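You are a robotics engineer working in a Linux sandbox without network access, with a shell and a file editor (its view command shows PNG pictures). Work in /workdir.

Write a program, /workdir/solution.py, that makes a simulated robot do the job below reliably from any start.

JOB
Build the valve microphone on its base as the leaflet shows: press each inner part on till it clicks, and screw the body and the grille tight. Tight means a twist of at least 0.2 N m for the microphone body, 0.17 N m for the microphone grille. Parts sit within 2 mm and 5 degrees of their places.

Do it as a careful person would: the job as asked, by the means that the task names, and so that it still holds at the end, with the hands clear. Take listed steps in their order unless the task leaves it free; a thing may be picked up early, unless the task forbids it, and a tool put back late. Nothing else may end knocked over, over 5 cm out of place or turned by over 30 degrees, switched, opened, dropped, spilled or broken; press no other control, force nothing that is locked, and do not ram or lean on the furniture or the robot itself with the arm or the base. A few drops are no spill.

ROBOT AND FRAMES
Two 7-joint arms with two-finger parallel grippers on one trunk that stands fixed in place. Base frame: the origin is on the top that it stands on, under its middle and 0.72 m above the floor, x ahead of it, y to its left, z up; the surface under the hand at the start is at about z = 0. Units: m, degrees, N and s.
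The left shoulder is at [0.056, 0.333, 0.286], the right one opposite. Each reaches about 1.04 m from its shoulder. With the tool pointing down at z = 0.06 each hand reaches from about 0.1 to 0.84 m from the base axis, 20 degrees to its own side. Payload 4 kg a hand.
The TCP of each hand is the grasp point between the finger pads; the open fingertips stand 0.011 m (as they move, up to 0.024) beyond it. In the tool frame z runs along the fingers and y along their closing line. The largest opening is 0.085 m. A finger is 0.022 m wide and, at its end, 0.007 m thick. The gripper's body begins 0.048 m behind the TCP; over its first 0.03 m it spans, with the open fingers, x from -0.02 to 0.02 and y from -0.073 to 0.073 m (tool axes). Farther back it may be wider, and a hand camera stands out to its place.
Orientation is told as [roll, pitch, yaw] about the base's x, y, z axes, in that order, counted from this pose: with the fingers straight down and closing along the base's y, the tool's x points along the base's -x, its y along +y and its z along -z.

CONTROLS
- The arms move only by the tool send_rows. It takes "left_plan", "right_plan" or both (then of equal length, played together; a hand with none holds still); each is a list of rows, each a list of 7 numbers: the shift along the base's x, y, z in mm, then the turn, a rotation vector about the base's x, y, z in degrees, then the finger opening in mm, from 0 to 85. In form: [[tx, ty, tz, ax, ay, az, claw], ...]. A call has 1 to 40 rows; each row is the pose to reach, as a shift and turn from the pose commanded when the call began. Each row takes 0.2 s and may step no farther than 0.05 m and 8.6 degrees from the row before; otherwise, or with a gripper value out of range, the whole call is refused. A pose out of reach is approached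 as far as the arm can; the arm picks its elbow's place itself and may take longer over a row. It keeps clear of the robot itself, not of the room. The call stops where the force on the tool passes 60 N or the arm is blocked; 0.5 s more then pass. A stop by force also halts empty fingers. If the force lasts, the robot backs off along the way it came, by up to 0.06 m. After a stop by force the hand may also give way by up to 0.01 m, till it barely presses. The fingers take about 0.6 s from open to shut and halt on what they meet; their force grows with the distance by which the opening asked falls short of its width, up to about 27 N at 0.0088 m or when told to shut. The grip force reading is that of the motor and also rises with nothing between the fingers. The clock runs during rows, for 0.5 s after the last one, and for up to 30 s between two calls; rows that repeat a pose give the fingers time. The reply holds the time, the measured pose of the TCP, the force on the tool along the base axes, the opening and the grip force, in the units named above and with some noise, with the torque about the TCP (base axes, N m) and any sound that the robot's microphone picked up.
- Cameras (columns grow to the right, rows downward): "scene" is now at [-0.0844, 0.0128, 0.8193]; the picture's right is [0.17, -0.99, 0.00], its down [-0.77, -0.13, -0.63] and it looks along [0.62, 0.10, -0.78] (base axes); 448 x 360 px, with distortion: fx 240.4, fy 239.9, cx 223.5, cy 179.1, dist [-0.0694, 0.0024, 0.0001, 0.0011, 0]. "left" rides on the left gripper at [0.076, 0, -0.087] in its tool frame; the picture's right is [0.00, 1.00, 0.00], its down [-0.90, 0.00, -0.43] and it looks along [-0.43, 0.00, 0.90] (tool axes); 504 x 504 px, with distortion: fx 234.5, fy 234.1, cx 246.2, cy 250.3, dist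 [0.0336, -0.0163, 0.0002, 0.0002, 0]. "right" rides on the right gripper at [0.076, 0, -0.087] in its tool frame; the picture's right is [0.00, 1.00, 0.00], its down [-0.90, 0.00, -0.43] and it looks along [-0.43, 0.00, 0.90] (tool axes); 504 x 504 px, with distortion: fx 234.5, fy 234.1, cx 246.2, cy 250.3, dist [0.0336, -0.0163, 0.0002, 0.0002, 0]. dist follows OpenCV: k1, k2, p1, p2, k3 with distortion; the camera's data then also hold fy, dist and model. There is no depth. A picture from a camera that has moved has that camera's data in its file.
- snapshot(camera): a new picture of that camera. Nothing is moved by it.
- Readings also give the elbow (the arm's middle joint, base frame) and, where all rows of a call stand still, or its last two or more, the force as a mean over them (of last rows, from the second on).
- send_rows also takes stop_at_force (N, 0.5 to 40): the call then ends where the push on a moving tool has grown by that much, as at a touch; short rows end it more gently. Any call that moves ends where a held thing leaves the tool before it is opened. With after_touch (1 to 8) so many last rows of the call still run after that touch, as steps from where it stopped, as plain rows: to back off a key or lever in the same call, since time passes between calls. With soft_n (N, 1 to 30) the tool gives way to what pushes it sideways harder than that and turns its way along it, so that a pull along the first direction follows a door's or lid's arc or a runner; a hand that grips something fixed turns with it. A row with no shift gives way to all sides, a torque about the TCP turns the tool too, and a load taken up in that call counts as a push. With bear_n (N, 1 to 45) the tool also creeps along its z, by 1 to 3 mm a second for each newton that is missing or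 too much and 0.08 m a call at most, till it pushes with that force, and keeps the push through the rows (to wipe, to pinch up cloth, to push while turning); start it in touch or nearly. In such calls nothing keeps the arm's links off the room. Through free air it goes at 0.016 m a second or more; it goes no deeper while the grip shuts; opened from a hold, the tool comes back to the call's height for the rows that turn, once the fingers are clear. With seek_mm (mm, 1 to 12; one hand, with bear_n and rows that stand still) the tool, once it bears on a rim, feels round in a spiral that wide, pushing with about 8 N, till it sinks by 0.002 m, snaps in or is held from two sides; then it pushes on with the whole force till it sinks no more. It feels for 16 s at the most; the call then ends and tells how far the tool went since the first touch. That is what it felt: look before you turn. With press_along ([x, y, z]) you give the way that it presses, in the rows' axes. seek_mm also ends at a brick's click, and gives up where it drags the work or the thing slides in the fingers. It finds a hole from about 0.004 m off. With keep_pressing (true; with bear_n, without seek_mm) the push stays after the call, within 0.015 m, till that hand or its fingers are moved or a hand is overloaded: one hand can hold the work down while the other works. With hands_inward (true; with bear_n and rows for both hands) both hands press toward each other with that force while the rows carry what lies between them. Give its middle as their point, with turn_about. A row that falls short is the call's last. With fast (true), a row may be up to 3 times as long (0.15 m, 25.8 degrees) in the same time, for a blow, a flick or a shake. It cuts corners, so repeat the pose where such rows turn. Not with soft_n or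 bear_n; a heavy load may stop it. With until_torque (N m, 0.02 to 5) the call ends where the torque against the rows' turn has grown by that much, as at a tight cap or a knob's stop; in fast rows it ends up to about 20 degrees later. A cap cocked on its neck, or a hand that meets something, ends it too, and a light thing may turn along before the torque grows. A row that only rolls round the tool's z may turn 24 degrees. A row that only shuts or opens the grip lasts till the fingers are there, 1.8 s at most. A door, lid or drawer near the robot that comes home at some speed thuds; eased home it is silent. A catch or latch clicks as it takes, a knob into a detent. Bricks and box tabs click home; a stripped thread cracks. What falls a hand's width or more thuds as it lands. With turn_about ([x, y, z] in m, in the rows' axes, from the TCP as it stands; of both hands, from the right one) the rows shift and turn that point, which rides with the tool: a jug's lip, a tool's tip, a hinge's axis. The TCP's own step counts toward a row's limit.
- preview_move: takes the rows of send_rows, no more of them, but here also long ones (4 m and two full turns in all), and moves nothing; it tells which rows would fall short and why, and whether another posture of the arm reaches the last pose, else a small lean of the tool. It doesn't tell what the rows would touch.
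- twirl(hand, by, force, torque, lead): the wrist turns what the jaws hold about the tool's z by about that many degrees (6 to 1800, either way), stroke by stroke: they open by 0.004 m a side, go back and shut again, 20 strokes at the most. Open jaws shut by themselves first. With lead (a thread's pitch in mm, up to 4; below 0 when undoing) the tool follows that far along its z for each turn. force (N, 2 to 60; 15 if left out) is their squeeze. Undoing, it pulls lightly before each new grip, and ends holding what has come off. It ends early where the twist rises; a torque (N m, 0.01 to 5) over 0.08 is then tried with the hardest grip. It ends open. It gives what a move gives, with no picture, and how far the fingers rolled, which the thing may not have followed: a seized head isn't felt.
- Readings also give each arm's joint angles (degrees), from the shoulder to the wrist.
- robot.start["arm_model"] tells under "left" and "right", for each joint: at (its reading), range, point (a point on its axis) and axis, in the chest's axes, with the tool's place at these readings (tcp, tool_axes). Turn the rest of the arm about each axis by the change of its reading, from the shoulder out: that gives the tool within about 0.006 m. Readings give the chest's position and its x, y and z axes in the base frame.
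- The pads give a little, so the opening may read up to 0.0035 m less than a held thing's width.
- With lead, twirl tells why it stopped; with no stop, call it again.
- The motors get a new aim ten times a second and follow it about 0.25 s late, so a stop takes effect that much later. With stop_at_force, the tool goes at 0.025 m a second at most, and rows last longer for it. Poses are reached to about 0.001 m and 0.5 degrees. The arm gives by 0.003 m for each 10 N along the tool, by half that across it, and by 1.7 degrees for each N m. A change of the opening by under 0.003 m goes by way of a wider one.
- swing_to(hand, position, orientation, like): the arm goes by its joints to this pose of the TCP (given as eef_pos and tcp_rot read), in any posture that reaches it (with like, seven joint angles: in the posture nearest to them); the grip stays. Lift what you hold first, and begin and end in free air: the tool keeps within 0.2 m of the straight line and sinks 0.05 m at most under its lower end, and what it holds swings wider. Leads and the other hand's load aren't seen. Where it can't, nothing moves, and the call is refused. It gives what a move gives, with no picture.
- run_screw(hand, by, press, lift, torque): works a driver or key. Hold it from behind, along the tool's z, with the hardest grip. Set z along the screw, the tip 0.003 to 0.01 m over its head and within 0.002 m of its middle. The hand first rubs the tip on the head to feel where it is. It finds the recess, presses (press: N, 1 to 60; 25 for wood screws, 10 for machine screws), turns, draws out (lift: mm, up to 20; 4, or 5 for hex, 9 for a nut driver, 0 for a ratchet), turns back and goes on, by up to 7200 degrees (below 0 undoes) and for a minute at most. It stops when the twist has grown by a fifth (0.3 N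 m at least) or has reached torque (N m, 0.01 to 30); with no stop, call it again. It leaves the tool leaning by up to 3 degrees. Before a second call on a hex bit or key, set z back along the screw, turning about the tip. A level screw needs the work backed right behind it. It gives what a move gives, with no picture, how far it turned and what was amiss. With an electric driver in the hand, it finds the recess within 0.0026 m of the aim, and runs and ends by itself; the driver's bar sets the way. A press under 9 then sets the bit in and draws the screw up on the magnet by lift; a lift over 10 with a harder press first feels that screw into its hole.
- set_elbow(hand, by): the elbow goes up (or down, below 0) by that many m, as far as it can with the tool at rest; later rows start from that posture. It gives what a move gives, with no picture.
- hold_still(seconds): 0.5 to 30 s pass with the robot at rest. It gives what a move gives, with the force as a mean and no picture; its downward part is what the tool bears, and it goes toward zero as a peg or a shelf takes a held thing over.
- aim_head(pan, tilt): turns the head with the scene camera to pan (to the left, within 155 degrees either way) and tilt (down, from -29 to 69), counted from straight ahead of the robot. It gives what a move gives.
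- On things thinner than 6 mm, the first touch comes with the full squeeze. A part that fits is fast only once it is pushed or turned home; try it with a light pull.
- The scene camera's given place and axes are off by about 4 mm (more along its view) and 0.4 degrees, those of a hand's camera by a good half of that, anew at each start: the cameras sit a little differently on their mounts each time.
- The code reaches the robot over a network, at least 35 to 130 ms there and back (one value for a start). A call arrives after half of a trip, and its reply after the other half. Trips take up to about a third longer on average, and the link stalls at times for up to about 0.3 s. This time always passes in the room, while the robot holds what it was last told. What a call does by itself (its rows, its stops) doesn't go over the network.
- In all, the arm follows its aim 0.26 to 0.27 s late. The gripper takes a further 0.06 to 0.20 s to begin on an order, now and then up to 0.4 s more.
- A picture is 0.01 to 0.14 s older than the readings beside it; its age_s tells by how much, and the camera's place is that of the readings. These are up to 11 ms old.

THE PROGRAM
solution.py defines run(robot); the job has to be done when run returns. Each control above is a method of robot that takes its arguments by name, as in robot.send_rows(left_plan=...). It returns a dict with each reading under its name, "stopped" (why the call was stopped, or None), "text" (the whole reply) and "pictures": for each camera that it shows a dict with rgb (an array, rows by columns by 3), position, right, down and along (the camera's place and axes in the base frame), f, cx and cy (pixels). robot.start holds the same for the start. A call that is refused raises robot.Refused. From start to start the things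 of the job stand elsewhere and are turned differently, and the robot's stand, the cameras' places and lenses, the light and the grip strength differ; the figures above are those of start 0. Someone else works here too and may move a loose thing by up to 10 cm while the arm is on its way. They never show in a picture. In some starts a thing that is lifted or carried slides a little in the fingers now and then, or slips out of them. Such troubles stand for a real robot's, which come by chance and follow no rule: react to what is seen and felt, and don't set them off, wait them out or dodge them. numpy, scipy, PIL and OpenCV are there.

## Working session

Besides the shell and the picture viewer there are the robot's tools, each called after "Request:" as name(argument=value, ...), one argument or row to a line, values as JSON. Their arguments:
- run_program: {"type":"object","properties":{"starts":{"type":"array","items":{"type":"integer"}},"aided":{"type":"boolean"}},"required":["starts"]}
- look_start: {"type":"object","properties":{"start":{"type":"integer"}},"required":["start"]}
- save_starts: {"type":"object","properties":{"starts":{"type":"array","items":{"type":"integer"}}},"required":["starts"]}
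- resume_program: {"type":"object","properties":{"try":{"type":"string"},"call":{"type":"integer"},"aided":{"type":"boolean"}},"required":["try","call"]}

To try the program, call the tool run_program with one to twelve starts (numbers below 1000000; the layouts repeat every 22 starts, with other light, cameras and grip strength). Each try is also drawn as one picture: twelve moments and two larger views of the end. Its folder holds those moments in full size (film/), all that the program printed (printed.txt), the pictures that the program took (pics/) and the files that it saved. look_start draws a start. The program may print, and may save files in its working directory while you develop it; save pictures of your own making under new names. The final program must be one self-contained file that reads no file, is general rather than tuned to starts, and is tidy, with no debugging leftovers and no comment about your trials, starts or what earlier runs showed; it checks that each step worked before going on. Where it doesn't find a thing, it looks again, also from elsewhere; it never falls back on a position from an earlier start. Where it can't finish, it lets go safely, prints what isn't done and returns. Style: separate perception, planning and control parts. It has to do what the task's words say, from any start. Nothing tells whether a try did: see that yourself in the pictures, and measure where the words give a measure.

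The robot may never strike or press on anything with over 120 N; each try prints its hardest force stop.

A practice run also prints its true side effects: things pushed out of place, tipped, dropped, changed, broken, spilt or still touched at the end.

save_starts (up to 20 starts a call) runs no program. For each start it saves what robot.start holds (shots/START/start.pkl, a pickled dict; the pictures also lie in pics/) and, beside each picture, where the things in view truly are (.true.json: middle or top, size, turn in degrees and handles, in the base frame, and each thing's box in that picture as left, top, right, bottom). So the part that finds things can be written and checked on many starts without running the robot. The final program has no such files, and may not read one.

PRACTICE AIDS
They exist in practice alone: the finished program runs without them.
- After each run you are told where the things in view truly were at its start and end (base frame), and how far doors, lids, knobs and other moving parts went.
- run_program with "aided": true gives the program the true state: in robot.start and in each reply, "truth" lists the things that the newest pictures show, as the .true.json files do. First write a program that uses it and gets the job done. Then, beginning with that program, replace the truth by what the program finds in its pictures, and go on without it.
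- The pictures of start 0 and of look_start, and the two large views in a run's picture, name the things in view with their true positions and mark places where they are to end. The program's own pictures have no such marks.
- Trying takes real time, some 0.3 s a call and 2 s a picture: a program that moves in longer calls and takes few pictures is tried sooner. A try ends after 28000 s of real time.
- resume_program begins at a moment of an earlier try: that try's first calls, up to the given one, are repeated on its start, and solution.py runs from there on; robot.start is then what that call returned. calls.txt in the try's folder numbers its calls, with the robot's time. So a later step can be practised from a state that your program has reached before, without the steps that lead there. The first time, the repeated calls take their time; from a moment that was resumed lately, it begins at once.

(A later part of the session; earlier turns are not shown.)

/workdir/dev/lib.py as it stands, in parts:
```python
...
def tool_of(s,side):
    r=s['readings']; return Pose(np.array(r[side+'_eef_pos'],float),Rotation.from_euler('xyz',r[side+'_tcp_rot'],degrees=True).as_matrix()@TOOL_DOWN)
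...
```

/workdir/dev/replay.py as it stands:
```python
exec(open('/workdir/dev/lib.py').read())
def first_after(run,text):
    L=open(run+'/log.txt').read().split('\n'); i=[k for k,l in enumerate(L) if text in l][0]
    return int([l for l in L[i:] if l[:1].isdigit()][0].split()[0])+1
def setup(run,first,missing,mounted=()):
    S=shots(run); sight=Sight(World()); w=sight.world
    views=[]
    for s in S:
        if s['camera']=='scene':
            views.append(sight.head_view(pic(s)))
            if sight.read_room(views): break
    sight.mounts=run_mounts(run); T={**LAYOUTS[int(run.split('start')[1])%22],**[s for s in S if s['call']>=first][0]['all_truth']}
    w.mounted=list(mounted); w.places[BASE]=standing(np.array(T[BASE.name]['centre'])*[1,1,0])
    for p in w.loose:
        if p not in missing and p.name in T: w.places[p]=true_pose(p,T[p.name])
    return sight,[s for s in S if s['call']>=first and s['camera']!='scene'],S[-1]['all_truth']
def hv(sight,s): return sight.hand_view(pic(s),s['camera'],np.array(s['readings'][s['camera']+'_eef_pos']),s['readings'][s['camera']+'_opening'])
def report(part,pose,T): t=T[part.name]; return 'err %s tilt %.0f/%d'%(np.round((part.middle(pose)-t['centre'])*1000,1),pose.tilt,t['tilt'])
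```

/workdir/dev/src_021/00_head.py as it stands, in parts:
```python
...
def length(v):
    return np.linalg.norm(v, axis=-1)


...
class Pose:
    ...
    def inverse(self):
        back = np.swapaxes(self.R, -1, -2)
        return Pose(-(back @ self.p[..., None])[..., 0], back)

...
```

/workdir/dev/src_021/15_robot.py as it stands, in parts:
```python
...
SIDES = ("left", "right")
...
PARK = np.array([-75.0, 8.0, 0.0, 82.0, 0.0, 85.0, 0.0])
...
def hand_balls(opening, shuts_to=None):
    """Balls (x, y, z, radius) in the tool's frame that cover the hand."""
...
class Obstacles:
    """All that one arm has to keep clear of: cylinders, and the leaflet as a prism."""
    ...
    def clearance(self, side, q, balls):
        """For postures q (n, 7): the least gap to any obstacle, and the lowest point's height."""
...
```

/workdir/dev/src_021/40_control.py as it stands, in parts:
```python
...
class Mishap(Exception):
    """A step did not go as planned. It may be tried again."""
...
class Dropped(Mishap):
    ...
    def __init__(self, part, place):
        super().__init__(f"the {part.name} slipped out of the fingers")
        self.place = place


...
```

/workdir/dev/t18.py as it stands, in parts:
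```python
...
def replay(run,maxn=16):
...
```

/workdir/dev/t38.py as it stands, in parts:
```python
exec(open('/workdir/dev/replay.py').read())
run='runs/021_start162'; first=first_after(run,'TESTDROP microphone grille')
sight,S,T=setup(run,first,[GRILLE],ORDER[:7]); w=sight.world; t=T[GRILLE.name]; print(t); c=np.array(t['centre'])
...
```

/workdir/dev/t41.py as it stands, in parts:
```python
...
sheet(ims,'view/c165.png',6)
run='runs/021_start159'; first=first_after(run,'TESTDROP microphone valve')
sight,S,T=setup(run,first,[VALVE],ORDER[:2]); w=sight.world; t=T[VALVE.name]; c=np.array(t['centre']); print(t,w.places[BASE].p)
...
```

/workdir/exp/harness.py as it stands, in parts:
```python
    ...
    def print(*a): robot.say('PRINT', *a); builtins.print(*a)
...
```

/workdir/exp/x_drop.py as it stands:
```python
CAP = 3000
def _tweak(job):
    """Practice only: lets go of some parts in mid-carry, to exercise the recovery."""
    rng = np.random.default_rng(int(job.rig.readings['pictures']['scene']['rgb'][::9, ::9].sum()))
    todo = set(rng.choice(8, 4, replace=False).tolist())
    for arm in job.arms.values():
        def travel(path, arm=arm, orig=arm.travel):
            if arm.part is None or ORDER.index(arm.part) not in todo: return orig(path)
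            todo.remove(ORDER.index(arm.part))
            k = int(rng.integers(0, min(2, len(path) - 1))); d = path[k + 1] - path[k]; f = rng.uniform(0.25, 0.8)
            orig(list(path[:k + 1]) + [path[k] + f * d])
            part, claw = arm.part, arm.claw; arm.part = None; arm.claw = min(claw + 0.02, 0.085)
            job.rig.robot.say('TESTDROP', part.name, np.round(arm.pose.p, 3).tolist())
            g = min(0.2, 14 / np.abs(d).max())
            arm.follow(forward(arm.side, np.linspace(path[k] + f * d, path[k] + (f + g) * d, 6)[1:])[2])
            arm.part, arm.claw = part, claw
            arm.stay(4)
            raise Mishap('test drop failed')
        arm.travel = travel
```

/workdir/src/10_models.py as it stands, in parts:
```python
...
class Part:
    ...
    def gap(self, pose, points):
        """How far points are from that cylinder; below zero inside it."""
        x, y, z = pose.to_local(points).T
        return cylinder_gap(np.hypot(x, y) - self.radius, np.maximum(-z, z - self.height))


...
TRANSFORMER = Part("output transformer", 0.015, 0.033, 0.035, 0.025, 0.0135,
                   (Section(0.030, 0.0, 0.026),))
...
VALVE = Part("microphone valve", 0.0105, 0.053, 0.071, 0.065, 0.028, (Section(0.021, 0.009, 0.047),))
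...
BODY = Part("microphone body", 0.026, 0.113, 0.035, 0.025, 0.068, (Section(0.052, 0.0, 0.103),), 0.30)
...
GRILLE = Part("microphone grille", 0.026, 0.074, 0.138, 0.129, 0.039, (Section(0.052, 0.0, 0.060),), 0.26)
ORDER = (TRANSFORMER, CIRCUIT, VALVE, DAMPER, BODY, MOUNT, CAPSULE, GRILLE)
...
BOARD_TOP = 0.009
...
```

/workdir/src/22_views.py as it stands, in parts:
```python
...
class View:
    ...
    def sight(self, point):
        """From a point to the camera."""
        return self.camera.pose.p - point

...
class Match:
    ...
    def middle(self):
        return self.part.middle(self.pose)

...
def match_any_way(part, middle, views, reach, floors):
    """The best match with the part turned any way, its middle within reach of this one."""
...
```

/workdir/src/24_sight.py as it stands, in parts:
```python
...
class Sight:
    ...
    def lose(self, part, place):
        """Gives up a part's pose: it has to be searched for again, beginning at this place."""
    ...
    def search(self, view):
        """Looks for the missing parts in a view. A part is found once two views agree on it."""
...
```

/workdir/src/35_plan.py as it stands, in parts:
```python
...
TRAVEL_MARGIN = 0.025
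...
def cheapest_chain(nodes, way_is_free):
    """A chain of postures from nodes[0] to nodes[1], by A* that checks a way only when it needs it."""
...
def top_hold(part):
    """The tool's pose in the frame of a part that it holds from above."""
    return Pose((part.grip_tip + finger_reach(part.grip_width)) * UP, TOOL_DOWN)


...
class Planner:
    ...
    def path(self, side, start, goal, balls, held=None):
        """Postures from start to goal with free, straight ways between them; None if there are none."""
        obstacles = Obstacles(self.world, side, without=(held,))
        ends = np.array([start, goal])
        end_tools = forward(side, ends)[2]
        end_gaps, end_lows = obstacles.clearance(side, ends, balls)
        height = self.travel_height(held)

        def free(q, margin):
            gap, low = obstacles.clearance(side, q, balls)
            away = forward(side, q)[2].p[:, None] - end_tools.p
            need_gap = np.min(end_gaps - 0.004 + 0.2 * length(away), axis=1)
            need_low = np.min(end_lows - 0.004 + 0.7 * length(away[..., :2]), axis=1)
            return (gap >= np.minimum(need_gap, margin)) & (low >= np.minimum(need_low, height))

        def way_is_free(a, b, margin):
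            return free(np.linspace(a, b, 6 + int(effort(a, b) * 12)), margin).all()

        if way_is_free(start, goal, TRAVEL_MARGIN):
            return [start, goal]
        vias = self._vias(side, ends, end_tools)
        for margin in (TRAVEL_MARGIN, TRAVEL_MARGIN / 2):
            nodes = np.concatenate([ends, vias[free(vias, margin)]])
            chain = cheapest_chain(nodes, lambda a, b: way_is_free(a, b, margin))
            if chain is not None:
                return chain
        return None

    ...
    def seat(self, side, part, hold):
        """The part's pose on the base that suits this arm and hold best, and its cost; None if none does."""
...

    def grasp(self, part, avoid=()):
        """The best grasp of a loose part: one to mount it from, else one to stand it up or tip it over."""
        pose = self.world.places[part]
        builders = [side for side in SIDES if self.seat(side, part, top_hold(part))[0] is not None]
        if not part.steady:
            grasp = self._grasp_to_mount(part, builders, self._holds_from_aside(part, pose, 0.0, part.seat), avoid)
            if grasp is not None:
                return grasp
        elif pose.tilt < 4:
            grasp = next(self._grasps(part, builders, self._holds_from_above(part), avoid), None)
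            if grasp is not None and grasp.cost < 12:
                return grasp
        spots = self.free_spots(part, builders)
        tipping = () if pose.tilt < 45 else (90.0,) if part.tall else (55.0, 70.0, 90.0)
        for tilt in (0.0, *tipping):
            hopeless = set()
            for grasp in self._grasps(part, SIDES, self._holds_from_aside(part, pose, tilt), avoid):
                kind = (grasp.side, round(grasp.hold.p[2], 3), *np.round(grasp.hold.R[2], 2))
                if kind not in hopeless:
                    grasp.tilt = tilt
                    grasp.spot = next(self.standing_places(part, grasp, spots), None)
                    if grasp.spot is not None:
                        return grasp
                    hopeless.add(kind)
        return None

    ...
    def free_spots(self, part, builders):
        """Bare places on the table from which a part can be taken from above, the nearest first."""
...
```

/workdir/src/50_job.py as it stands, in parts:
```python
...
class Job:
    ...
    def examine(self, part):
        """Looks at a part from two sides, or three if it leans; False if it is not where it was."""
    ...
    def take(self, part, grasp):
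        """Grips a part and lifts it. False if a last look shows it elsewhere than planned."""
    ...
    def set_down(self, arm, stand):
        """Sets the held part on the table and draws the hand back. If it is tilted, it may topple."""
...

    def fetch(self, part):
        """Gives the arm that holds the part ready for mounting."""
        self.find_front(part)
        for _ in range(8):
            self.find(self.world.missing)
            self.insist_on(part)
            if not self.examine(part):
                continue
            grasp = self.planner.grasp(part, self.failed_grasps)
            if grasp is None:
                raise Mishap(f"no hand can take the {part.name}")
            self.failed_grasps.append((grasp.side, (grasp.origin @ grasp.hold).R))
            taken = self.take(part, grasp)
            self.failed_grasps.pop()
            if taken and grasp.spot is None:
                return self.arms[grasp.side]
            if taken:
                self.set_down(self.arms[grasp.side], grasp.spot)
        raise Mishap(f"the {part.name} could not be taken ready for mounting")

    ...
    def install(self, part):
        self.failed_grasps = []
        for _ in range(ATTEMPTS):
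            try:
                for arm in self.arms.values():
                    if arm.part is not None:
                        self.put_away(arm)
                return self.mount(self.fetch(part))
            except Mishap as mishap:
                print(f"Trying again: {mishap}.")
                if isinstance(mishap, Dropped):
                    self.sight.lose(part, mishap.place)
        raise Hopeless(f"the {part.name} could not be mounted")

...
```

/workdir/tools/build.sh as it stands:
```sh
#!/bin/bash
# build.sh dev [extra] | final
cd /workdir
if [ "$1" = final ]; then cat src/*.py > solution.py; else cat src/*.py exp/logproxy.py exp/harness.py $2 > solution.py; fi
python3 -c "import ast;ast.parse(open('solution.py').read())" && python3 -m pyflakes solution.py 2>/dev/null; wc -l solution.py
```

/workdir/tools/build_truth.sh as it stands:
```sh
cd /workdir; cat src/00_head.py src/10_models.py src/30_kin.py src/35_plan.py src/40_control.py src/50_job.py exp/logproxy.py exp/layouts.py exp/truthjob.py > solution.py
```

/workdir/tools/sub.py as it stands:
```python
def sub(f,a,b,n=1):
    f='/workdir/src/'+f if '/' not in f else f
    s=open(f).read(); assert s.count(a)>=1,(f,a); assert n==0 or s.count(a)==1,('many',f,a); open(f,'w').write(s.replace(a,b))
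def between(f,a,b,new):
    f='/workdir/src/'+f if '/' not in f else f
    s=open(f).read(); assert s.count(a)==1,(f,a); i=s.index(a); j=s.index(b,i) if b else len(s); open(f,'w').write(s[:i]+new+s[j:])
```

```bash
cd /workdir && cat runs/021_start158/printed.txt; grep -n "no free way" runs/021_start158/log.txt | head; L=$(grep -n "no free way" runs/021_start158/log.txt | head -1 | cut -d: -f1); sed -n "$((L-14)),$((L+6))p" runs/021_start158/log.txt | cut -c1-260; time python3 dev/t21.py 180 5
```

```text
Trying again: the output transformer slipped out of the fingers.
Trying again: the microphone valve slipped out of the fingers.
Trying again: the microphone body slipped out of the fingers.
Giving up: the microphone body is not to be found.
While clearing up: the left arm has no free way.
Not mounted: microphone body, capsule mount, microphone capsule, microphone grille.
552:# PRINT While clearing up: the left arm has no free way.
402 t=1027.7 swing_to l   p=[-0.1644,0.3236,0.183] r=[-28.6,29.6,21.8] F=[-0.3,0.3,-0.2] M=[-0.02,-0.01,-0.04] o=0.0855 q=[-126,12,6,140,41,57,-109] 
403 snapshot left search
# searched 0.1s missing ['body'] hints [] unsearched 52
404 t=1030.9 swing_to l   p=[0.0121,0.6135,0.1782] r=[10.2,11.4,11.3] F=[0.2,-0.3,-0.4] M=[-0.02,0.02,0.0] o=0.0855 q=[-87,4,-2,133,22,39,-122] 
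405 t=1033.6 swing_to l   p=[0.3871,0.6088,0.304] r=[32.8,-24.2,-16.3] F=[-0.4,0.5,-0.3] M=[-0.02,0.02,-0.04] o=0.0855 q=[-45,-5,-4,126,1,19,-131] 
406 snapshot left search
# searched 0.1s missing ['body'] hints [] unsearched 46
407 t=1047.7 swing_to l   p=[0.4362,0.2354,0.4674] r=[30.1,-19.3,-68.7] F=[-1.0,-0.8,0.9] M=[0.02,0.0,0.04] o=0.0855 q=[17,-14,-1,99,6,60,-136] 
408 t=1050.9 swing_to l   p=[0.1622,0.1267,0.6137] r=[26.1,-16.7,-116.7] F=[-0.3,0.4,0.0] M=[0.02,-0.04,-0.01] o=0.0855 q=[71,-23,-1,72,7,101,-136] 
409 t=1054.8 swing_to l   p=[-0.1158,0.2521,0.4505] r=[7.4,-7.9,142.4] F=[0.3,0.0,-0.5] M=[0.02,-0.04,0.0] o=0.0855 q=[141,-23,-3,98,-7,96,-108] 
410 t=1059.4 swing_to l   p=[-0.2404,0.0337,0.3038] r=[32.8,-24.3,168.0] F=[-0.5,0.1,0.7] M=[-0.02,-0.01,-0.03] o=0.0855 q=[127,-6,-8,127,-2,19,-129] 
411 snapshot left search
# searched 0.1s missing ['body'] hints [] unsearched 45
# PRINT Giving up: the microphone body is not to be found.
# PRINT While clearing up: the left arm has no free way.
412 t=1090.4 swing_to r   p=[0.1638,-0.7167,0.3941] r=[0.1,5.0,105.1] F=[0.8,0.6,0.3] M=[-0.01,-0.01,0.02] o=0.0851 q=[-76,8,-2,82,0,85,0] 
# PRINT Not mounted: microphone body, capsule mount, microphone capsule, microphone grille.
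# cpu 489.2
L0 180 trans:l c8 s100 t55 0s | board:r c8 s115 t70 0s | valve:l c14 s105 t90 0s | dampe:r c7 s120 t90 0s | body:l c4 s135 t90 0s | mount:l c7 s130 t70 0s | capsu:NONE 0s | grill:l c4 s135 t90 0s
L5 180 trans:r c8 s125 t55 0s | board:r c8 s130 t70 0s | valve:l c6 s160 t90 0s | dampe:r c7 s160 t90 0s | body:l c4 s135 t90 0s | mount:l c7 s115 t70 0s | capsu:NONE 0s | grill:l c4 s135 t90 0s
L10 180 trans:r c9 s125 t55 0s | board:r c8 s115 t70 0s | valve:l c6 s105 t90 0s | dampe:l c7 s120 t90 0s | body:l c5 s135 t90 0s | mount:l c8 s130 t70 0s | capsu:NONE 0s | grill:l c4 s135 t90 0s
L15 180 trans:l c7 s125 t55 0s | board:l c8 s130 t70 0s | valve:r c6 s160 t90 0s | dampe:l c7 s160 t90 0s | body:r c4 s135 t90 0s | mount:r c7 s130 t70 0s | capsu:NONE 0s | grill:r c4 s135 t90 1s
L20 180 trans:l c8 s125 t55 0s | board:l c8 s115 t70 0s | valve:l c5 s160 t90 0s | dampe:r c7 s120 t90 0s | body:l c4 s135 t90 0s | mount:l c10 s140 t70 0s | capsu:NONE 0s | grill:r c4 s135 t90 0s
real	0m6.071s
user	0m9.961s
sys	0m0.559s
```

```bash
cd /workdir && python3 - <<'EOF'
import re,glob,numpy as np
for r in sorted(glob.glob('runs/018_*')+glob.glob('runs/020_*')+glob.glob('runs/017_*')):
    try: q=np.array([eval(m) for m in re.findall(r' q=(\[.*?\])',open(r+'/log.txt').read())])
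    except Exception as e: continue
    print(r[5:],q[:,0].min(),q[:,0].max(),end=' | ')
EOF
```

```text
017_start100 -76 128 | 017_start103 -76 99 | 017_start105 -76 80 | 017_start106 -76 152 | 017_start107 -75 75 | 017_start108 -74 134 | 017_start109 -76 120 | 017_start110 -76 68 | 017_start111 -76 67 | 017_start114 -76 84 | 017_start95 -78 81 | 017_start97 -75 48 | 018_start115 -79 71 | 018_start116 -75 85 | 018_start118 -76 111 | 018_start119 -76 50 | 018_start120 -76 90 | 018_start121 -151 143 | 018_start123 -76 86 | 018_start124 -77 63 | 018_start126 -122 132 | 018_start134 -76 73 | 018_start135 -76 98 | 020_start138 -75 121 | 020_start142 -75 82 | 020_start144 -77 122 | 020_start147 -76 89 | 020_start150 -77 152 | 020_start157 -76 98 | 
```

```bash
cd /workdir && python3 - <<'EOF'
import re,glob,numpy as np
for r in sorted(glob.glob('runs/018_*')+glob.glob('runs/020_*')+glob.glob('runs/017_*')):
    L=open(r+'/log.txt').read().split('\n')
    for i,l in enumerate(L):
        m=re.search(r' q=(\[.*?\])',l)
        if m and eval(m[1])[0]>100:
            nx=[x for x in L[i+1:i+6] if 'snapshot' in x or 'send_rows' in x][:1]
            print(r[5:],l.split()[0],l.split()[2:4],re.search(r'p=\S+',l)[0],m[1],'->',nx and nx[0][:50])
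EOF
```

```text
017_start100 24 ['swing_to', 'r'] p=[-0.1135,-0.1934,0.2075] [128,-1,-13,128,0,57,-73] -> 26 snapshot right search
017_start100 25 ['swing_to', 'r'] p=[-0.0825,-0.1526,0.1845] [121,0,-7,133,0,48,-39] -> 26 snapshot right search
017_start100 27 ['swing_to', 'r'] p=[-0.0473,-0.2446,0.1897] [108,4,-1,135,-15,64,26] -> 30 snapshot right search
017_start106 31 ['swing_to', 'l'] p=[-0.1698,0.2801,0.4176] [152,-9,-4,95,-9,97,66] -> 33 snapshot left search
017_start106 32 ['swing_to', 'l'] p=[-0.1552,0.121,0.217] [132,6,-4,119,1,56,109] -> 33 snapshot left search
017_start108 1 ['l', '4x[0.0,0.0,116.1,0.0,0.0,0.0,85.0]'] p=[0.4562,0.2933,0.4001] [134,-40,78,78,41,107,134] -> 6 snapshot scene scene
017_start109 2 ['r', '3x[0.0,0.0,60.3,0.0,0.0,0.0,85.0]'] p=[0.3753,-0.2666,0.3985] [120,-29,71,90,28,99,133] -> 6 snapshot scene scene
018_start118 47 ['swing_to', 'l'] p=[0.0042,0.1674,0.2742] [111,-17,2,127,1,71,73] -> 48 snapshot left search
018_start121 36 ['swing_to', 'r'] p=[-0.0345,-0.1692,0.4789] [120,-16,-4,88,4,108,-111] -> 39 snapshot right search
018_start121 37 ['swing_to', 'r'] p=[-0.1231,-0.1541,0.3513] [143,-8,-5,106,10,82,-105] -> 39 snapshot right search
018_start121 38 ['swing_to', 'r'] p=[-0.1284,-0.1551,0.2744] [138,-4,1,117,0,68,-87] -> 39 snapshot right search
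018_start121 40 ['swing_to', 'r'] p=[-0.1231,-0.1538,0.3515] [139,-8,-8,106,9,82,-104] -> 43 snapshot right search
018_start121 41 ['swing_to', 'r'] p=[-0.0355,-0.2012,0.5036] [106,-30,-1,92,-10,101,-42] -> 43 snapshot right search
018_start126 1 ['l', '3x[0.0,0.0,70.8,0.0,0.0,0.0,85.0]'] p=[0.385,0.2507,0.3995] [132,-38,66,88,36,106,120] -> 6 snapshot scene scene
020_start138 1 ['l', '3x[0.0,0.0,76.5,0.0,0.0,0.0,85.0]'] p=[0.4198,0.3472,0.3996] [121,-40,69,84,40,108,137] -> 6 snapshot scene scene
020_start144 26 ['swing_to', 'r'] p=[-0.1134,-0.1919,0.2074] [122,-1,-18,128,0,56,-73] -> 28 snapshot right search
020_start144 27 ['swing_to', 'r'] p=[-0.0814,-0.151,0.1845] [116,0,-12,133,0,48,-39] -> 28 snapshot right search
020_start144 29 ['swing_to', 'r'] p=[-0.0465,-0.2429,0.1891] [103,4,-7,135,-14,64,26] -> 32 snapshot right search
020_start150 28 ['swing_to', 'l'] p=[-0.052,0.2016,0.2759] [147,-19,-2,128,11,71,67] -> 30 snapshot left search
020_start150 29 ['swing_to', 'l'] p=[-0.1291,0.1762,0.2424] [152,-16,-4,136,16,46,80] -> 30 snapshot left search
020_start150 31 ['swing_to', 'l'] p=[0.0451,0.1628,0.3497] [129,-27,-1,120,19,84,79] -> 34 snapshot left search
020_start150 191 ['swing_to', 'l'] p=[-0.1577,0.3426,0.2592] [152,10,-8,115,-16,82,-65] -> 193 snapshot left look microphone body
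020_start150 192 ['swing_to', 'l'] p=[-0.1626,0.1911,0.2303] [135,17,-3,108,-9,79,-18] -> 193 snapshot left look microphone body
020_start150 194 ['swing_to', 'l'] p=[-0.0447,0.153,0.158] [124,11,-5,130,8,54,16] -> 196 snapshot left pre microphone body
020_start150 195 ['l', '3x[0.0,0.0,0.0,0.0,0.0,0.0,76.0]'] p=[-0.0448,0.153,0.158] [124,11,-5,130,8,54,15] -> 196 snapshot left pre microphone body
020_start150 197 ['l', '2x[3.6,2.5,-12.0,0.1,0.0,0.0,76.0]'] p=[-0.0406,0.1559,0.1458] [124,12,-5,132,8,51,15] -> 198 snapshot left pre microphone body
020_start150 199 ['l', '11x[7.9,4.5,-36.2,0.0,0.0,0.0,76.0]'] p=[-0.0333,0.16,0.1098] [124,17,-4,136,10,42,13] -> []
020_start150 200 ['l', '9x[7.2,4.2,-28.9,0.0,0.0,0.0,76.0]'] p=[-0.0254,0.1643,0.0817] [126,22,-2,139,12,34,12] -> []
020_start150 201 ['l', '3x[0.0,0.0,0.0,0.0,0.0,0.0,42.0]'] p=[-0.0255,0.1643,0.0818] [126,22,-2,139,12,34,12] -> []
020_start150 202 ['l', '4x[0.0,0.0,30.0,0.0,0.0,0.0,42.0]'] p=[-0.0265,0.164,0.1121] [124,16,-3,137,10,42,14] -> []
020_start150 203 ['swing_to', 'l'] p=[-0.0471,0.1533,0.1927] [144,7,-6,130,22,61,24] -> []
020_start150 204 ['swing_to', 'l'] p=[0.0102,0.1834,0.3818] [117,-21,-1,109,5,94,113] -> []
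```

```bash
cd /workdir && cat > dev/t44.py <<'EOF'
exec(open('/workdir/dev/replay.py').read())
run='runs/021_start158'; sight,S,T=setup(run,411,[BODY],ORDER[:4]); w=sight.world
pl=Planner(w,None,None); q=inverse('left',tool_of(S[0],'left'))[0]; print(q)
balls=hand_balls(0.085); ob=Obstacles(w,'left'); print(ob.clearance('left',q[None],balls))
t0=time.time(); print(pl.path('left',q,PARK,balls),time.time()-t0)
prev=np.array([-45,-5,0,126,1,19,-131.]); p=pl.path('left',prev,q,balls); print(np.array(p)); print(pl.path('left',q,prev,balls))
EOF
python3 dev/t44.py
```

```text
[ 136.14   -6.21    0.    127.5     3.15   18.75 -134.01]
(array([0.05]), array([0.27]))
None 35.4672589302063
[[ -45.     -5.      0.    126.      1.     19.   -131.  ]
 [  -0.     -1.89    0.     94.96    0.     86.92 -132.5 ]
 [ 149.23  -23.      0.     97.92   -4.04   95.46 -112.96]
 [ 136.14   -6.21    0.    127.5     3.15   18.75 -134.01]]
None
```

```bash
cd /workdir && cat > /tmp/e6.py <<'EOF'
exec(open('/workdir/tools/sub.py').read())
sub('35_plan.py','''        for margin in (TRAVEL_MARGIN, TRAVEL_MARGIN / 2):
            nodes = np.concatenate([ends, vias[free(vias, margin)]])
            chain = cheapest_chain(nodes, lambda a, b: way_is_free(a, b, margin))
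            if chain is not None:
                return chain
''','''        for margin, direction in itertools.product((TRAVEL_MARGIN, TRAVEL_MARGIN / 2), (1, -1)):
            nodes = np.concatenate([ends[::direction], vias[free(vias, margin)]])
            chain = cheapest_chain(nodes, lambda a, b: way_is_free(a, b, margin))
            if chain is not None:
                return chain[::direction]
''')
between('35_plan.py','''        spots = self.free_spots(part, builders)
        tipping''','''        tipping''','''        return self.grasp_to_move(part, avoid)

    def grasp_to_move(self, part, avoid=()):
        """The best grasp from which a part can be stood up, or else tipped over, on a bare spot."""
        pose, spots = self.world.places[part], self.free_spots(part, self._builders(part))
''')
between('35_plan.py','''    def grasp(self, part, avoid=()):''','''        if not part.steady:''','''    def _builders(self, part):
        """The arms that can mount a part."""
        return [side for side in SIDES if self.seat(side, part, top_hold(part))[0] is not None]

    def grasp(self, part, avoid=()):
        """The best grasp of a loose part: one to mount it from, else one to move it."""
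        pose, builders = self.world.places[part], self._builders(part)
''')
sub('50_job.py','''            if grasp is None:
                raise Mishap(f"no hand can take the {part.name}")
            self.failed''','''            if grasp is None:
                self.make_room(part)
                continue
            self.failed''')
sub('50_job.py','''    def fetch(self, part):''','''    def make_room(self, part):
        """Moves the nearest of the loose parts that may keep the hands from this one."""
        places = self.world.places
        gaps = {other: other.gap(places[other], part.middle(places[part])) for other in self.world.loose
                if other in places and other is not part}
        neighbour = min(gaps, key=gaps.get, default=None)
        if neighbour is None or gaps[neighbour] > 0.08:
            raise Mishap(f"no hand can take the {part.name}")
        if self.examine(neighbour):
            grasp = self.planner.grasp_to_move(neighbour)
            if grasp is None:
                raise Mishap(f"no hand can take the {part.name} or move the {neighbour.name} away from it")
            if self.take(neighbour, grasp):
                self.set_down(self.arms[grasp.side], grasp.spot)

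    def fetch(self, part):''')
sub('50_job.py','self.sight.lose(part, mishap.place)','self.sight.lose(mishap.part, mishap.place)')
sub('40_control.py','''        self.place = place
''','''        self.part, self.place = part, place
''')
EOF
python3 /tmp/e6.py; python3 dev/t44.py; cat > dev/t45.py <<'EOF'
exec(open('/workdir/dev/replay.py').read())
run='runs/021_start163'; sight,S,T=setup(run,first_after(run,'TESTDROP')+8,[]); w=sight.world
t=T[TRANSFORMER.name]; print(t,T[BODY.name]); c=np.array(t['centre'])
V=[hv(sight,s) for s in S[:4]]
m=match_any_way(TRANSFORMER,c,V[:3],0.005,(0,BOARD_TOP)); print(m.score,m.scores,m.pose.axis); w.places[TRANSFORMER]=m.pose
pl=Planner(w,lambda:{s:PARK for s in SIDES},sight.seen_free)
t0=time.time(); print(pl.grasp(TRANSFORMER),time.time()-t0)
g=pl.grasp_to_move(BODY); print(g.side,g.cost,g.spot.p,g.hold.tilt,time.time()-t0); w.places[BODY]=g.spot
g=pl.grasp(TRANSFORMER); print(g.side,g.cost,g.spot.p,g.hold.tilt,time.time()-t0)
EOF
python3 dev/t45.py
```

```text
[ 136.14   -6.21    0.    127.5     3.15   18.75 -134.01]
(array([0.05]), array([0.27]))
[array([ 136.14,   -6.21,    0.  ,  127.5 ,    3.15,   18.75, -134.01]), array([ 149.23,  -23.  ,    0.  ,   97.92,   -4.04,   95.46, -112.96]), array([-15.  ,  -1.08,   0.  ,  79.52,   0.  , 101.56, -67.  ]), array([-75.,   8.,   0.,  82.,   0.,  85.,   0.])] 28.089179039001465
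[[ -45.     -5.      0.    126.      1.     19.   -131.  ]
 [  -0.     -1.89    0.     94.96    0.     86.92 -132.5 ]
 [ 149.23  -23.      0.     97.92   -4.04   95.46 -112.96]
 [ 136.14   -6.21    0.    127.5     3.15   18.75 -134.01]]
[array([ 136.14,   -6.21,    0.  ,  127.5 ,    3.15,   18.75, -134.01]), array([ 149.23,  -23.  ,    0.  ,   97.92,   -4.04,   95.46, -112.96]), array([  -0.  ,   -1.89,    0.  ,   94.96,    0.  ,   86.92, -132.5 ]), array([ -45.,   -5.,    0.,  126.,    1.,   19., -131.])]
{'name': 'output transformer', 'centre': [0.46, 0.148, 0.015], 'size': [0.03, 0.03, 0.033], 'yaw': 58.0, 'tilt': 90, 'foot_top_z': [-0.006, 0.036]} {'name': 'microphone body', 'centre': [0.437, 0.113, 0.057], 'size': [0.052, 0.052, 0.113], 'yaw': -156.0, 'tilt': 0, 'foot_top_z': [0.0, 0.113]}
0.8084495626229803 [0.86 0.85 0.83] [-0.85  0.52  0.02]
None 10.074323177337646
right 1.342515093610047 [0.42 0.27 0.  ] 180.0 10.344535112380981
right 8.968567376222286 [0.48 0.18 0.  ] 110.0 10.630702257156372
```

```bash
cd /workdir && cat > dev/t46.py <<'EOF'
exec(open('/workdir/dev/replay.py').read())
import multiprocessing as mp
def go(a):
    r,part,text,n=a; run='runs/021_start'+r; out=[]
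    sight,S,T=setup(run,first_after(run,text) if text else 0,[part] if text else list(ORDER),ORDER[:n]); w=sight.world
    for s in S[:25]:
        t0=time.time(); sight.search(hv(sight,s))
        out.append(f"{r} {s['call']} {time.time()-t0:.0f}s "+str([(h.match.part.name.split()[-1],round(h.match.score,2),round(float(length(h.match.middle-T[h.match.part.name]['centre'])),3)) for h in sight.hints])+str([(p.name.split()[-1],p in sight.doubtful,report(p,w.places[p],T)) for p in w.loose if p in w.places and (p is part or not text and p is GRILLE)]))
        if part in w.places: break
    return '\n'.join(out)
with mp.Pool(2) as P:
    for x in P.imap(go,[('159',VALVE,'TESTDROP microphone valve',2),('162',GRILLE,'TESTDROP microphone grille',7),('156',BODY,None,0)]): print(x)
EOF
python3 dev/t46.py
```

```text
159 169 0s [][]
159 171 0s [][]
159 173 0s [][]
159 175 0s [][]
159 177 0s [][]
159 179 0s [][]
159 185 0s [][]
159 188 0s [][]
159 191 0s [][]
159 197 0s [][]
159 199 0s [][]
159 201 0s [][]
159 203 0s [][]
159 207 0s [][]
159 211 0s [][]
159 215 0s [][]
159 217 0s [][]
159 220 0s [][]
159 222 0s [][]
159 226 0s [][]
159 228 0s [][]
159 234 0s [][]
159 236 0s [][]
159 238 0s [][]
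159 241 0s [][]
162 413 0s [][]
162 415 0s [][]
162 417 0s [][]
162 419 0s [][]
162 421 0s [][]
162 423 0s [][]
162 425 0s [][]
162 427 0s [][]
162 429 0s [][]
162 431 0s [][]
162 433 0s [][]
162 435 0s [][]
162 437 0s [][]
162 439 0s [][]
162 441 0s [][]
162 446 0s [][]
162 449 0s [][]
162 452 0s [][]
162 455 0s [][]
162 458 0s [][]
162 462 0s [][]
162 467 0s [][]
162 469 0s [][]
162 471 0s [][]
162 473 0s [][]
156 9 14s [('body', 0.68, 0.001), ('grille', 0.74, 0.278), ('grille', 0.56, 0.001), ('mount', 0.62, 0.012), ('valve', 0.98, 0.205)][]
156 11 3s [('body', 0.68, 0.001), ('grille', 0.74, 0.278), ('grille', 0.56, 0.001), ('mount', 0.62, 0.012), ('valve', 0.98, 0.205)][]
156 13 8s [('body', 0.68, 0.001), ('grille', 0.74, 0.278), ('grille', 0.56, 0.001), ('mount', 0.62, 0.012), ('valve', 0.98, 0.205), ('body', 0.59, 0.045), ('grille', 0.65, 0.279)][]
156 18 6s [('body', 0.68, 0.001), ('grille', 0.74, 0.278), ('grille', 0.56, 0.001), ('mount', 0.62, 0.012), ('valve', 0.98, 0.205), ('body', 0.59, 0.045), ('grille', 0.65, 0.279)][]
156 20 3s [('body', 0.68, 0.001), ('grille', 0.74, 0.278), ('grille', 0.56, 0.001), ('mount', 0.62, 0.012), ('valve', 0.98, 0.205), ('body', 0.59, 0.045), ('grille', 0.65, 0.279), ('mount', 0.98, 0.001)][]
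156 22 5s [('body', 0.68, 0.001), ('grille', 0.74, 0.278), ('grille', 0.56, 0.001), ('mount', 0.62, 0.012), ('valve', 0.98, 0.205), ('body', 0.59, 0.045), ('grille', 0.65, 0.279), ('mount', 0.98, 0.001)][]
156 24 8s [('body', 0.68, 0.001), ('grille', 0.74, 0.278), ('grille', 0.56, 0.001), ('mount', 0.62, 0.012), ('body', 0.59, 0.045), ('grille', 0.65, 0.279), ('mount', 0.98, 0.001), ('damper', 0.82, 0.385), ('board', 1.16, 0.343)][]
156 26 3s [('body', 0.68, 0.001), ('grille', 0.74, 0.278), ('grille', 0.56, 0.001), ('mount', 0.62, 0.012), ('body', 0.59, 0.045), ('grille', 0.65, 0.279), ('mount', 0.98, 0.001), ('transformer', 0.9, 0.432)][]
156 28 3s [('transformer', 0.9, 0.432), ('capsule', 1.03, 0.001)][]
156 30 1s [('transformer', 0.9, 0.432), ('capsule', 1.03, 0.001), ('grille', 0.63, 0.286), ('grille', 0.66, 0.0)][]
156 32 2s [('transformer', 0.9, 0.432)][('grille', True, 'err [ 0.5  0.1 -0. ] tilt 0/0')]
156 34 1s [][('grille', True, 'err [ 0.5  0.1 -0. ] tilt 0/0')]
156 36 0s [][('grille', True, 'err [ 0.5  0.1 -0. ] tilt 0/0')]
156 40 0s [][('grille', True, 'err [ 0.5  0.1 -0. ] tilt 0/0')]
156 43 0s [][('grille', True, 'err [ 0.5  0.1 -0. ] tilt 0/0')]
156 46 0s [][('grille', True, 'err [ 0.5  0.1 -0. ] tilt 0/0')]
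156 48 0s [][('grille', True, 'err [ 0.5  0.1 -0. ] tilt 0/0')]
156 51 0s [][('grille', True, 'err [ 0.5  0.1 -0. ] tilt 0/0')]
156 54 0s [][('grille', True, 'err [ 0.5  0.1 -0. ] tilt 0/0')]
156 56 0s [][('grille', True, 'err [ 0.5  0.1 -0. ] tilt 0/0')]
156 58 0s [][('grille', True, 'err [ 0.5  0.1 -0. ] tilt 0/0')]
156 60 0s [][('grille', True, 'err [ 0.5  0.1 -0. ] tilt 0/0')]
156 62 0s [][('grille', True, 'err [ 0.5  0.1 -0. ] tilt 0/0')]
156 64 0s [][('grille', True, 'err [ 0.5  0.1 -0. ] tilt 0/0')]
156 66 0s [][('grille', True, 'err [ 0.5  0.1 -0. ] tilt 0/0')]
```

```bash
cd /workdir && sed -i "s/r,part,text,n=a;/r,part,text,n=a; part=BYNAME[part];/; s/,VALVE,'TEST/,VALVE.name,'TEST/; s/,GRILLE,'TEST/,GRILLE.name,'TEST/; s/'156',BODY,/'156',BODY.name,/; s/,('156',BODY.name,None,0)//" dev/t46.py && python3 dev/t46.py
```

```text
159 169 2s [('valve', 0.56, 0.029), ('valve', 0.55, 0.27), ('valve', 0.56, 0.12), ('valve', 0.54, 0.066)][]
159 171 2s [('valve', 0.56, 0.029), ('valve', 0.55, 0.27), ('valve', 0.54, 0.066), ('valve', 0.93, 0.328)][]
159 173 1s [('valve', 0.56, 0.029), ('valve', 0.55, 0.27), ('valve', 0.54, 0.066)][]
159 175 4s [('valve', 0.55, 0.27), ('valve', 0.8, 0.014)][]
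159 177 4s [('valve', 0.55, 0.27), ('valve', 0.7, 0.455)][]
159 179 3s [('valve', 0.7, 0.455), ('valve', 0.77, 0.491)][]
159 185 4s [('valve', 0.7, 0.455), ('valve', 0.62, 0.615), ('valve', 0.59, 0.5)][]
159 188 2s [('valve', 0.7, 0.455), ('valve', 0.59, 0.5)][]
159 191 3s [('valve', 0.79, 0.467)][]
159 197 1s [('valve', 0.92, 0.599)][]
159 199 3s [('valve', 0.62, 0.552)][]
159 201 2s [('valve', 0.58, 0.501)][]
159 203 3s [][]
159 207 1s [('valve', 0.52, 0.505)][]
159 211 3s [][]
159 215 1s [][]
159 217 1s [][]
159 220 0s [][]
159 222 2s [('valve', 0.71, 0.468)][]
159 226 1s [('valve', 0.71, 0.468), ('valve', 0.65, 0.518)][]
159 228 3s [('valve', 0.71, 0.468), ('valve', 0.61, 0.468)][]
159 234 2s [('valve', 0.71, 0.468), ('valve', 0.66, 0.54)][]
159 236 2s [('valve', 0.71, 0.468), ('valve', 0.61, 0.743)][]
159 238 3s [('valve', 0.71, 0.468)][]
159 241 2s [('valve', 0.71, 0.468), ('valve', 0.59, 0.051)][]
162 413 1s [][]
162 415 2s [('grille', 0.74, 0.002)][]
162 417 1s [][('grille', True, 'err [-0.2  1.1  0.7] tilt 90/90')]
```

```bash
cd /workdir && for r in runs/01[4-8]_* runs/020_*; do [ -f $r/log.txt ] && grep -q "slipped" $r/log.txt && { echo $r; L=$(grep -n "slipped" $r/log.txt | head -1 | cut -d: -f1); sed -n "$((L-5)),$((L+1))p" $r/log.txt | cut -c1-230; }; done
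```

```text
runs/017_start105
45 t=168.0  l 8x[12.9,-3.6,-20.6,0.0,0.0,0.0,54.0] {'stop_at_force': 3.0} p=[0.9044,0.186,0.0553] r=[0.0,29.9,165.3] F=[0.3,0.4,0.6] M=[0.01,0.0,0.06] o=0.0545 q=[8,72,0,34,-4,44,8] 
46 t=169.8  l 6x[7.2,-2.5,-14.9,0.0,0.0,0.0,54.0] {'stop_at_force': 3.0} p=[0.9107,0.1826,0.04] r=[0.0,29.9,165.3] F=[-0.3,0.1,0.3] M=[0.0,-0.03,-0.02] o=0.0545 q=[9,75,0,30,-4,45,8] 
47 t=171.5  l 3x[0.0,0.0,0.0,0.0,0.0,0.0,20.0]  p=[0.9115,0.1829,0.0416] r=[0.0,29.9,165.3] F=[1.5,1.1,0.2] M=[0.06,0.01,0.0] o=0.0302 q=[9,75,0,30,-4,45,8] 
48 t=172.9  l 4x[0.0,0.0,30.0,0.0,0.0,0.0,20.0]  p=[0.9101,0.1826,0.0713] r=[0.0,29.9,165.3] F=[0.7,0.4,-1.4] M=[-0.01,0.0,0.01] o=0.0302 q=[9,73,0,30,-4,48,8] 
49 t=178.0 swing_to l   p=[0.7867,0.1151,0.2303] r=[-11.6,27.7,89.5] F=[0.2,0.3,0.3] M=[0.01,-0.01,-0.01] o=0.0204 q=[6,58,-1,34,-26,74,86] ['heard: thud','stopped (left hand): the held thing left the tool']
# PRINT Trying again: the output transformer slipped out of the fingers.
# LOSE transformer {'name': 'output transformer', 'centre': [0.916, 0.182, 0.026], 'size': [0.03, 0.03, 0.033], 'yaw': -14.0, 'tilt': 0, 'foot_top_z': [0.009, 0.042]}
runs/017_start108
55 t=188.7  l 6x[6.9,-1.4,-17.9,0.0,0.0,0.0,54.0] {'stop_at_force': 3.0} p=[0.6305,0.1236,0.0517] r=[-9.3,17.2,152.1] F=[-0.5,-0.1,-0.3] M=[0.01,0.0,0.0] o=0.0544 q=[25,46,2,92,16,25,-11] 
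56 t=190.3  l 5x[3.9,0.7,-11.6,0.0,0.0,0.0,54.0] {'stop_at_force': 3.0} p=[0.634,0.1248,0.0394] r=[-9.3,17.2,152.1] F=[-0.4,-0.2,0.2] M=[-0.04,0.0,-0.03] o=0.0544 q=[25,47,3,92,16,24,-11] 
57 t=191.9  l 3x[0.0,0.0,0.0,0.0,0.0,0.0,20.0]  p=[0.6339,0.1248,0.0395] r=[-9.3,17.2,152.1] F=[-0.2,0.1,0.2] M=[-0.01,0.02,0.02] o=0.0297 q=[25,47,3,92,16,24,-11] 
58 t=193.2  l 4x[0.0,0.0,30.0,0.0,0.0,0.0,20.0]  p=[0.6346,0.1237,0.0705] r=[-9.3,17.2,152.1] F=[-0.7,-0.4,-0.7] M=[0.02,0.0,0.02] o=0.0297 q=[25,44,2,91,15,28,-10] 
59 t=195.3 swing_to l   p=[0.7555,0.1417,0.2017] r=[5.0,29.3,174.7] F=[0.0,-0.9,0.1] M=[-0.01,-0.03,0.0] o=0.0208 q=[15,42,0,72,0,36,-8] ['stopped (left hand): the held thing left the tool']
# PRINT Trying again: the output transformer slipped out of the fingers.
# LOSE transformer {'name': 'output transformer', 'centre': [0.642, 0.124, 0.02], 'size': [0.03, 0.03, 0.033], 'yaw': -13.0, 'tilt': 20, 'foot_top_z': [-0.001, 0.042]}
runs/017_start114
216 t=477.6  l 8x[0.6,0.1,-24.4,0.0,0.0,0.0,76.0] {'stop_at_force': 3.0} p=[0.6833,0.2645,0.097] r=[0.3,0.2,150.1] F=[-0.4,0.2,-0.1] M=[0.01,0.02,0.02] o=0.0764 q=[5,54,-2,60,1,66,23] 
217 t=479.2  l 3x[0.0,0.0,0.0,0.0,0.0,0.0,42.0]  p=[0.6834,0.2646,0.0973] r=[0.2,0.2,150.1] F=[0.0,-0.1,0.9] M=[-0.01,-0.02,0.01] o=0.0517 q=[5,54,-2,60,1,66,23] 
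218 t=480.6  l 4x[0.0,0.0,30.0,0.0,0.0,0.0,42.0]  p=[0.6834,0.265,0.1274] r=[0.2,0.1,150.2] F=[0.1,1.2,-0.9] M=[0.05,-0.01,0.0] o=0.0517 q=[5,52,-2,58,1,70,23] 
219 t=482.8 swing_to l   p=[0.6831,-0.0306,0.3799] r=[-8.4,28.7,132.6] F=[0.1,-0.2,-1.7] M=[0.04,0.05,0.02] o=0.0517 q=[30,37,-1,48,0,65,15] 
220 t=484.4 swing_to l   p=[0.5201,-0.0236,0.2316] r=[-0.3,1.9,135.0] F=[-0.5,-0.1,0.1] M=[0.02,0.01,-0.02] o=0.0424 q=[37,39,-2,64,1,75,7] ['stopped (left hand): the held thing left the tool']
# PRINT Trying again: the microphone body slipped out of the fingers.
# LOSE body {'name': 'microphone body', 'centre': [0.684, 0.264, 0.066], 'size': [0.052, 0.052, 0.113], 'yaw': -41.0, 'tilt': 0, 'foot_top_z': [0.009, 0.122]}
runs/018_start115
267 t=651.3  l 3x[0.3,-0.6,-5.6,0.0,0.0,0.0,43.0] {'stop_at_force': 3.0} p=[0.5357,0.2064,0.038] r=[-0.1,0.0,-135.1] F=[0.1,0.0,-0.1] M=[0.0,0.02,-0.02] o=0.0426 q=[15,44,1,97,-1,40,-59] 
268 t=652.9  l 3x[0.0,0.0,0.0,0.0,0.0,0.0,9.0]  p=[0.5357,0.2064,0.0382] r=[-0.1,0.0,-135.1] F=[-0.9,-0.2,0.5] M=[0.0,0.0,0.0] o=0.0189 q=[15,44,1,96,-1,40,-59] 
269 t=654.4  l 4x[0.0,0.0,30.0,0.0,0.0,0.0,9.0]  p=[0.5356,0.2058,0.0678] r=[-0.1,0.0,-135.1] F=[0.2,-0.2,0.2] M=[0.01,-0.01,0.02] o=0.0189 q=[15,41,1,96,-1,44,-59] 
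270 t=657.0 swing_to l   p=[0.4847,0.216,0.1999] r=[0.1,-0.3,-166.5] F=[-0.8,-0.2,-0.9] M=[0.0,0.03,0.02] o=0.0189 q=[14,24,-1,97,0,59,-28] 
271 t=659.9 swing_to l   p=[0.4735,0.1164,0.2403] r=[0.1,0.1,150.0] F=[0.7,0.1,0.9] M=[-0.01,0.01,0.0] o=0.01 q=[27,24,-1,88,0,68,3] ['heard: thud','stopped (left hand): the held thing left the tool']
# PRINT Trying again: the capsule mount slipped out of the fingers.
# LOSE mount {'name': 'capsule mount', 'centre': [0.535, 0.206, 0.011], 'size': [0.041, 0.041, 0.021], 'yaw': -13.0, 'tilt': 0, 'foot_top_z': [0.0, 0.021]}
runs/018_start116
302 t=725.1  r 10x[-6.4,-9.4,-30.1,0.0,0.0,0.0,36.0] {'stop_at_force': 3.0} p=[0.363,0.1533,0.057] r=[-0.4,-20.0,-120.3] F=[0.6,0.4,0.0] M=[-0.02,0.02,-0.02] o=0.0363 q=[58,66,0,45,0,89,2] 
303 t=727.2  r 7x[-4.0,-6.5,-22.4,0.0,0.0,0.0,36.0] {'stop_at_force': 3.0} p=[0.3588,0.1473,0.034] r=[-0.4,-20.1,-120.3] F=[-0.4,0.0,0.1] M=[0.02,0.04,0.02] o=0.0363 q=[58,66,0,49,0,85,2] 
304 t=728.8  r 3x[0.0,0.0,0.0,0.0,0.0,0.0,2.0]  p=[0.3589,0.1473,0.0339] r=[-0.4,-20.1,-120.3] F=[-0.1,0.8,-1.1] M=[0.0,0.05,0.01] o=0.0141 q=[58,66,0,49,0,85,2] 
305 t=730.2  r 4x[0.0,0.0,30.0,0.0,0.0,0.0,2.0]  p=[0.3587,0.1474,0.0634] r=[-0.4,-20.1,-120.3] F=[-0.1,-0.3,-0.1] M=[-0.01,0.03,0.0] o=0.0141 q=[58,64,0,48,0,88,2] 
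306 t=733.2 swing_to r   p=[0.419,0.2902,0.2783] r=[0.7,27.7,-118.8] F=[-0.4,0.3,0.2] M=[-0.01,0.01,0.01] o=0.0011 q=[59,39,-2,62,2,51,0] ['heard: thud','stopped (right hand): the held thing left the tool']
# PRINT Trying again: the microphone capsule slipped out of the fingers.
# LOSE capsule {'name': 'microphone capsule', 'centre': [0.36, 0.15, 0.024], 'size': [0.034, 0.014, 0.048], 'yaw': -120.0, 'tilt': 0, 'foot_top_z': [0.0, 0.048]}
```

```bash
cd /workdir && sed -i 's/todo = set(rng.choice(8, 4, replace=False).tolist())/todo = {3, 5} | set(rng.choice([0, 1, 2, 4, 6, 7], 2, replace=False).tolist())/' exp/x_drop.py && tools/build.sh dev exp/x_drop.py && cat dev/smoke.py | head -30 && timeout 500 python3 dev/smoke.py | tail -5
```

```text
2274 solution.py
# kinematic mock: checks that the built solution gets through its first calls
import os,sys,pickle,numpy as np,tempfile
os.environ['OPENBLAS_NUM_THREADS']='1'
src=open('/workdir/solution.py').read(); G={}; exec(compile(src,'solution.py','exec'),G)
sys.path.insert(0,'/workdir/tools'); os.chdir('/workdir'); from data import *
S=shots('runs/013_start89'); P=[pic(s) for s in S[:8]]; start=pickle.load(open('shots/1/start.pkl','rb')); os.chdir(tempfile.mkdtemp())
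from scipy.spatial.transform import Rotation as Ro
class R:
    class Refused(Exception): pass
    def __init__(s): s.start=start; s.r=dict(start,text='',stopped=None); s.n=0
    def send_rows(s,**k):
        side='left' if 'left_plan' in k else 'right'; row=k[side+'_plan'][-1]; r=s.r=dict(s.r)
        r[side+'_eef_pos']=list(np.array(r[side+'_eef_pos'])+np.array(row[:3])/1000); r[side+'_opening']=row[6]/1000
        r[side+'_tcp_rot']=list((Ro.from_rotvec(row[3:6],degrees=True)*Ro.from_euler('xyz',r[side+'_tcp_rot'],degrees=True)).as_euler('xyz',degrees=True)); return r
    def swing_to(s,hand,position,orientation,like):
        s.n+=1
        if s.n%4==0: raise s.Refused('mock')
        r=s.r=dict(s.r); r[hand+'_eef_pos']=position; r[hand+'_tcp_rot']=orientation; r[hand+'_joint angles']=like; return r
    def aim_head(s,**k): return s.r
    def snapshot(s,camera): return dict(pictures={camera:P[0] if camera=='scene' else P[1]})
G['run'](R())
if os.path.exists('log.txt'): print(''.join(l[:150].rstrip()+'\n' for l in open('log.txt').readlines()[-8:]))
25 t=0.0 swing_to r   p=[0.25885066135130896,-0.6673533367304194,0.4385652600601828] r=[-14.90914479548283,6.036757901382613,106.66173645178196] F=[0.
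26 t=0.0 swing_to r   p=[0.16348588172668282,-0.716214568470044,0.3941825442670575] r=[1.1715238960012688e-16,4.999999999999994,105.0] F=[0.1,-0.2,0.4
# PRINT Not mounted: output transformer, round circuit board, microphone valve, valve damper, microphone body, capsule mount, microphone capsule, micr
# cpu 7.9
```

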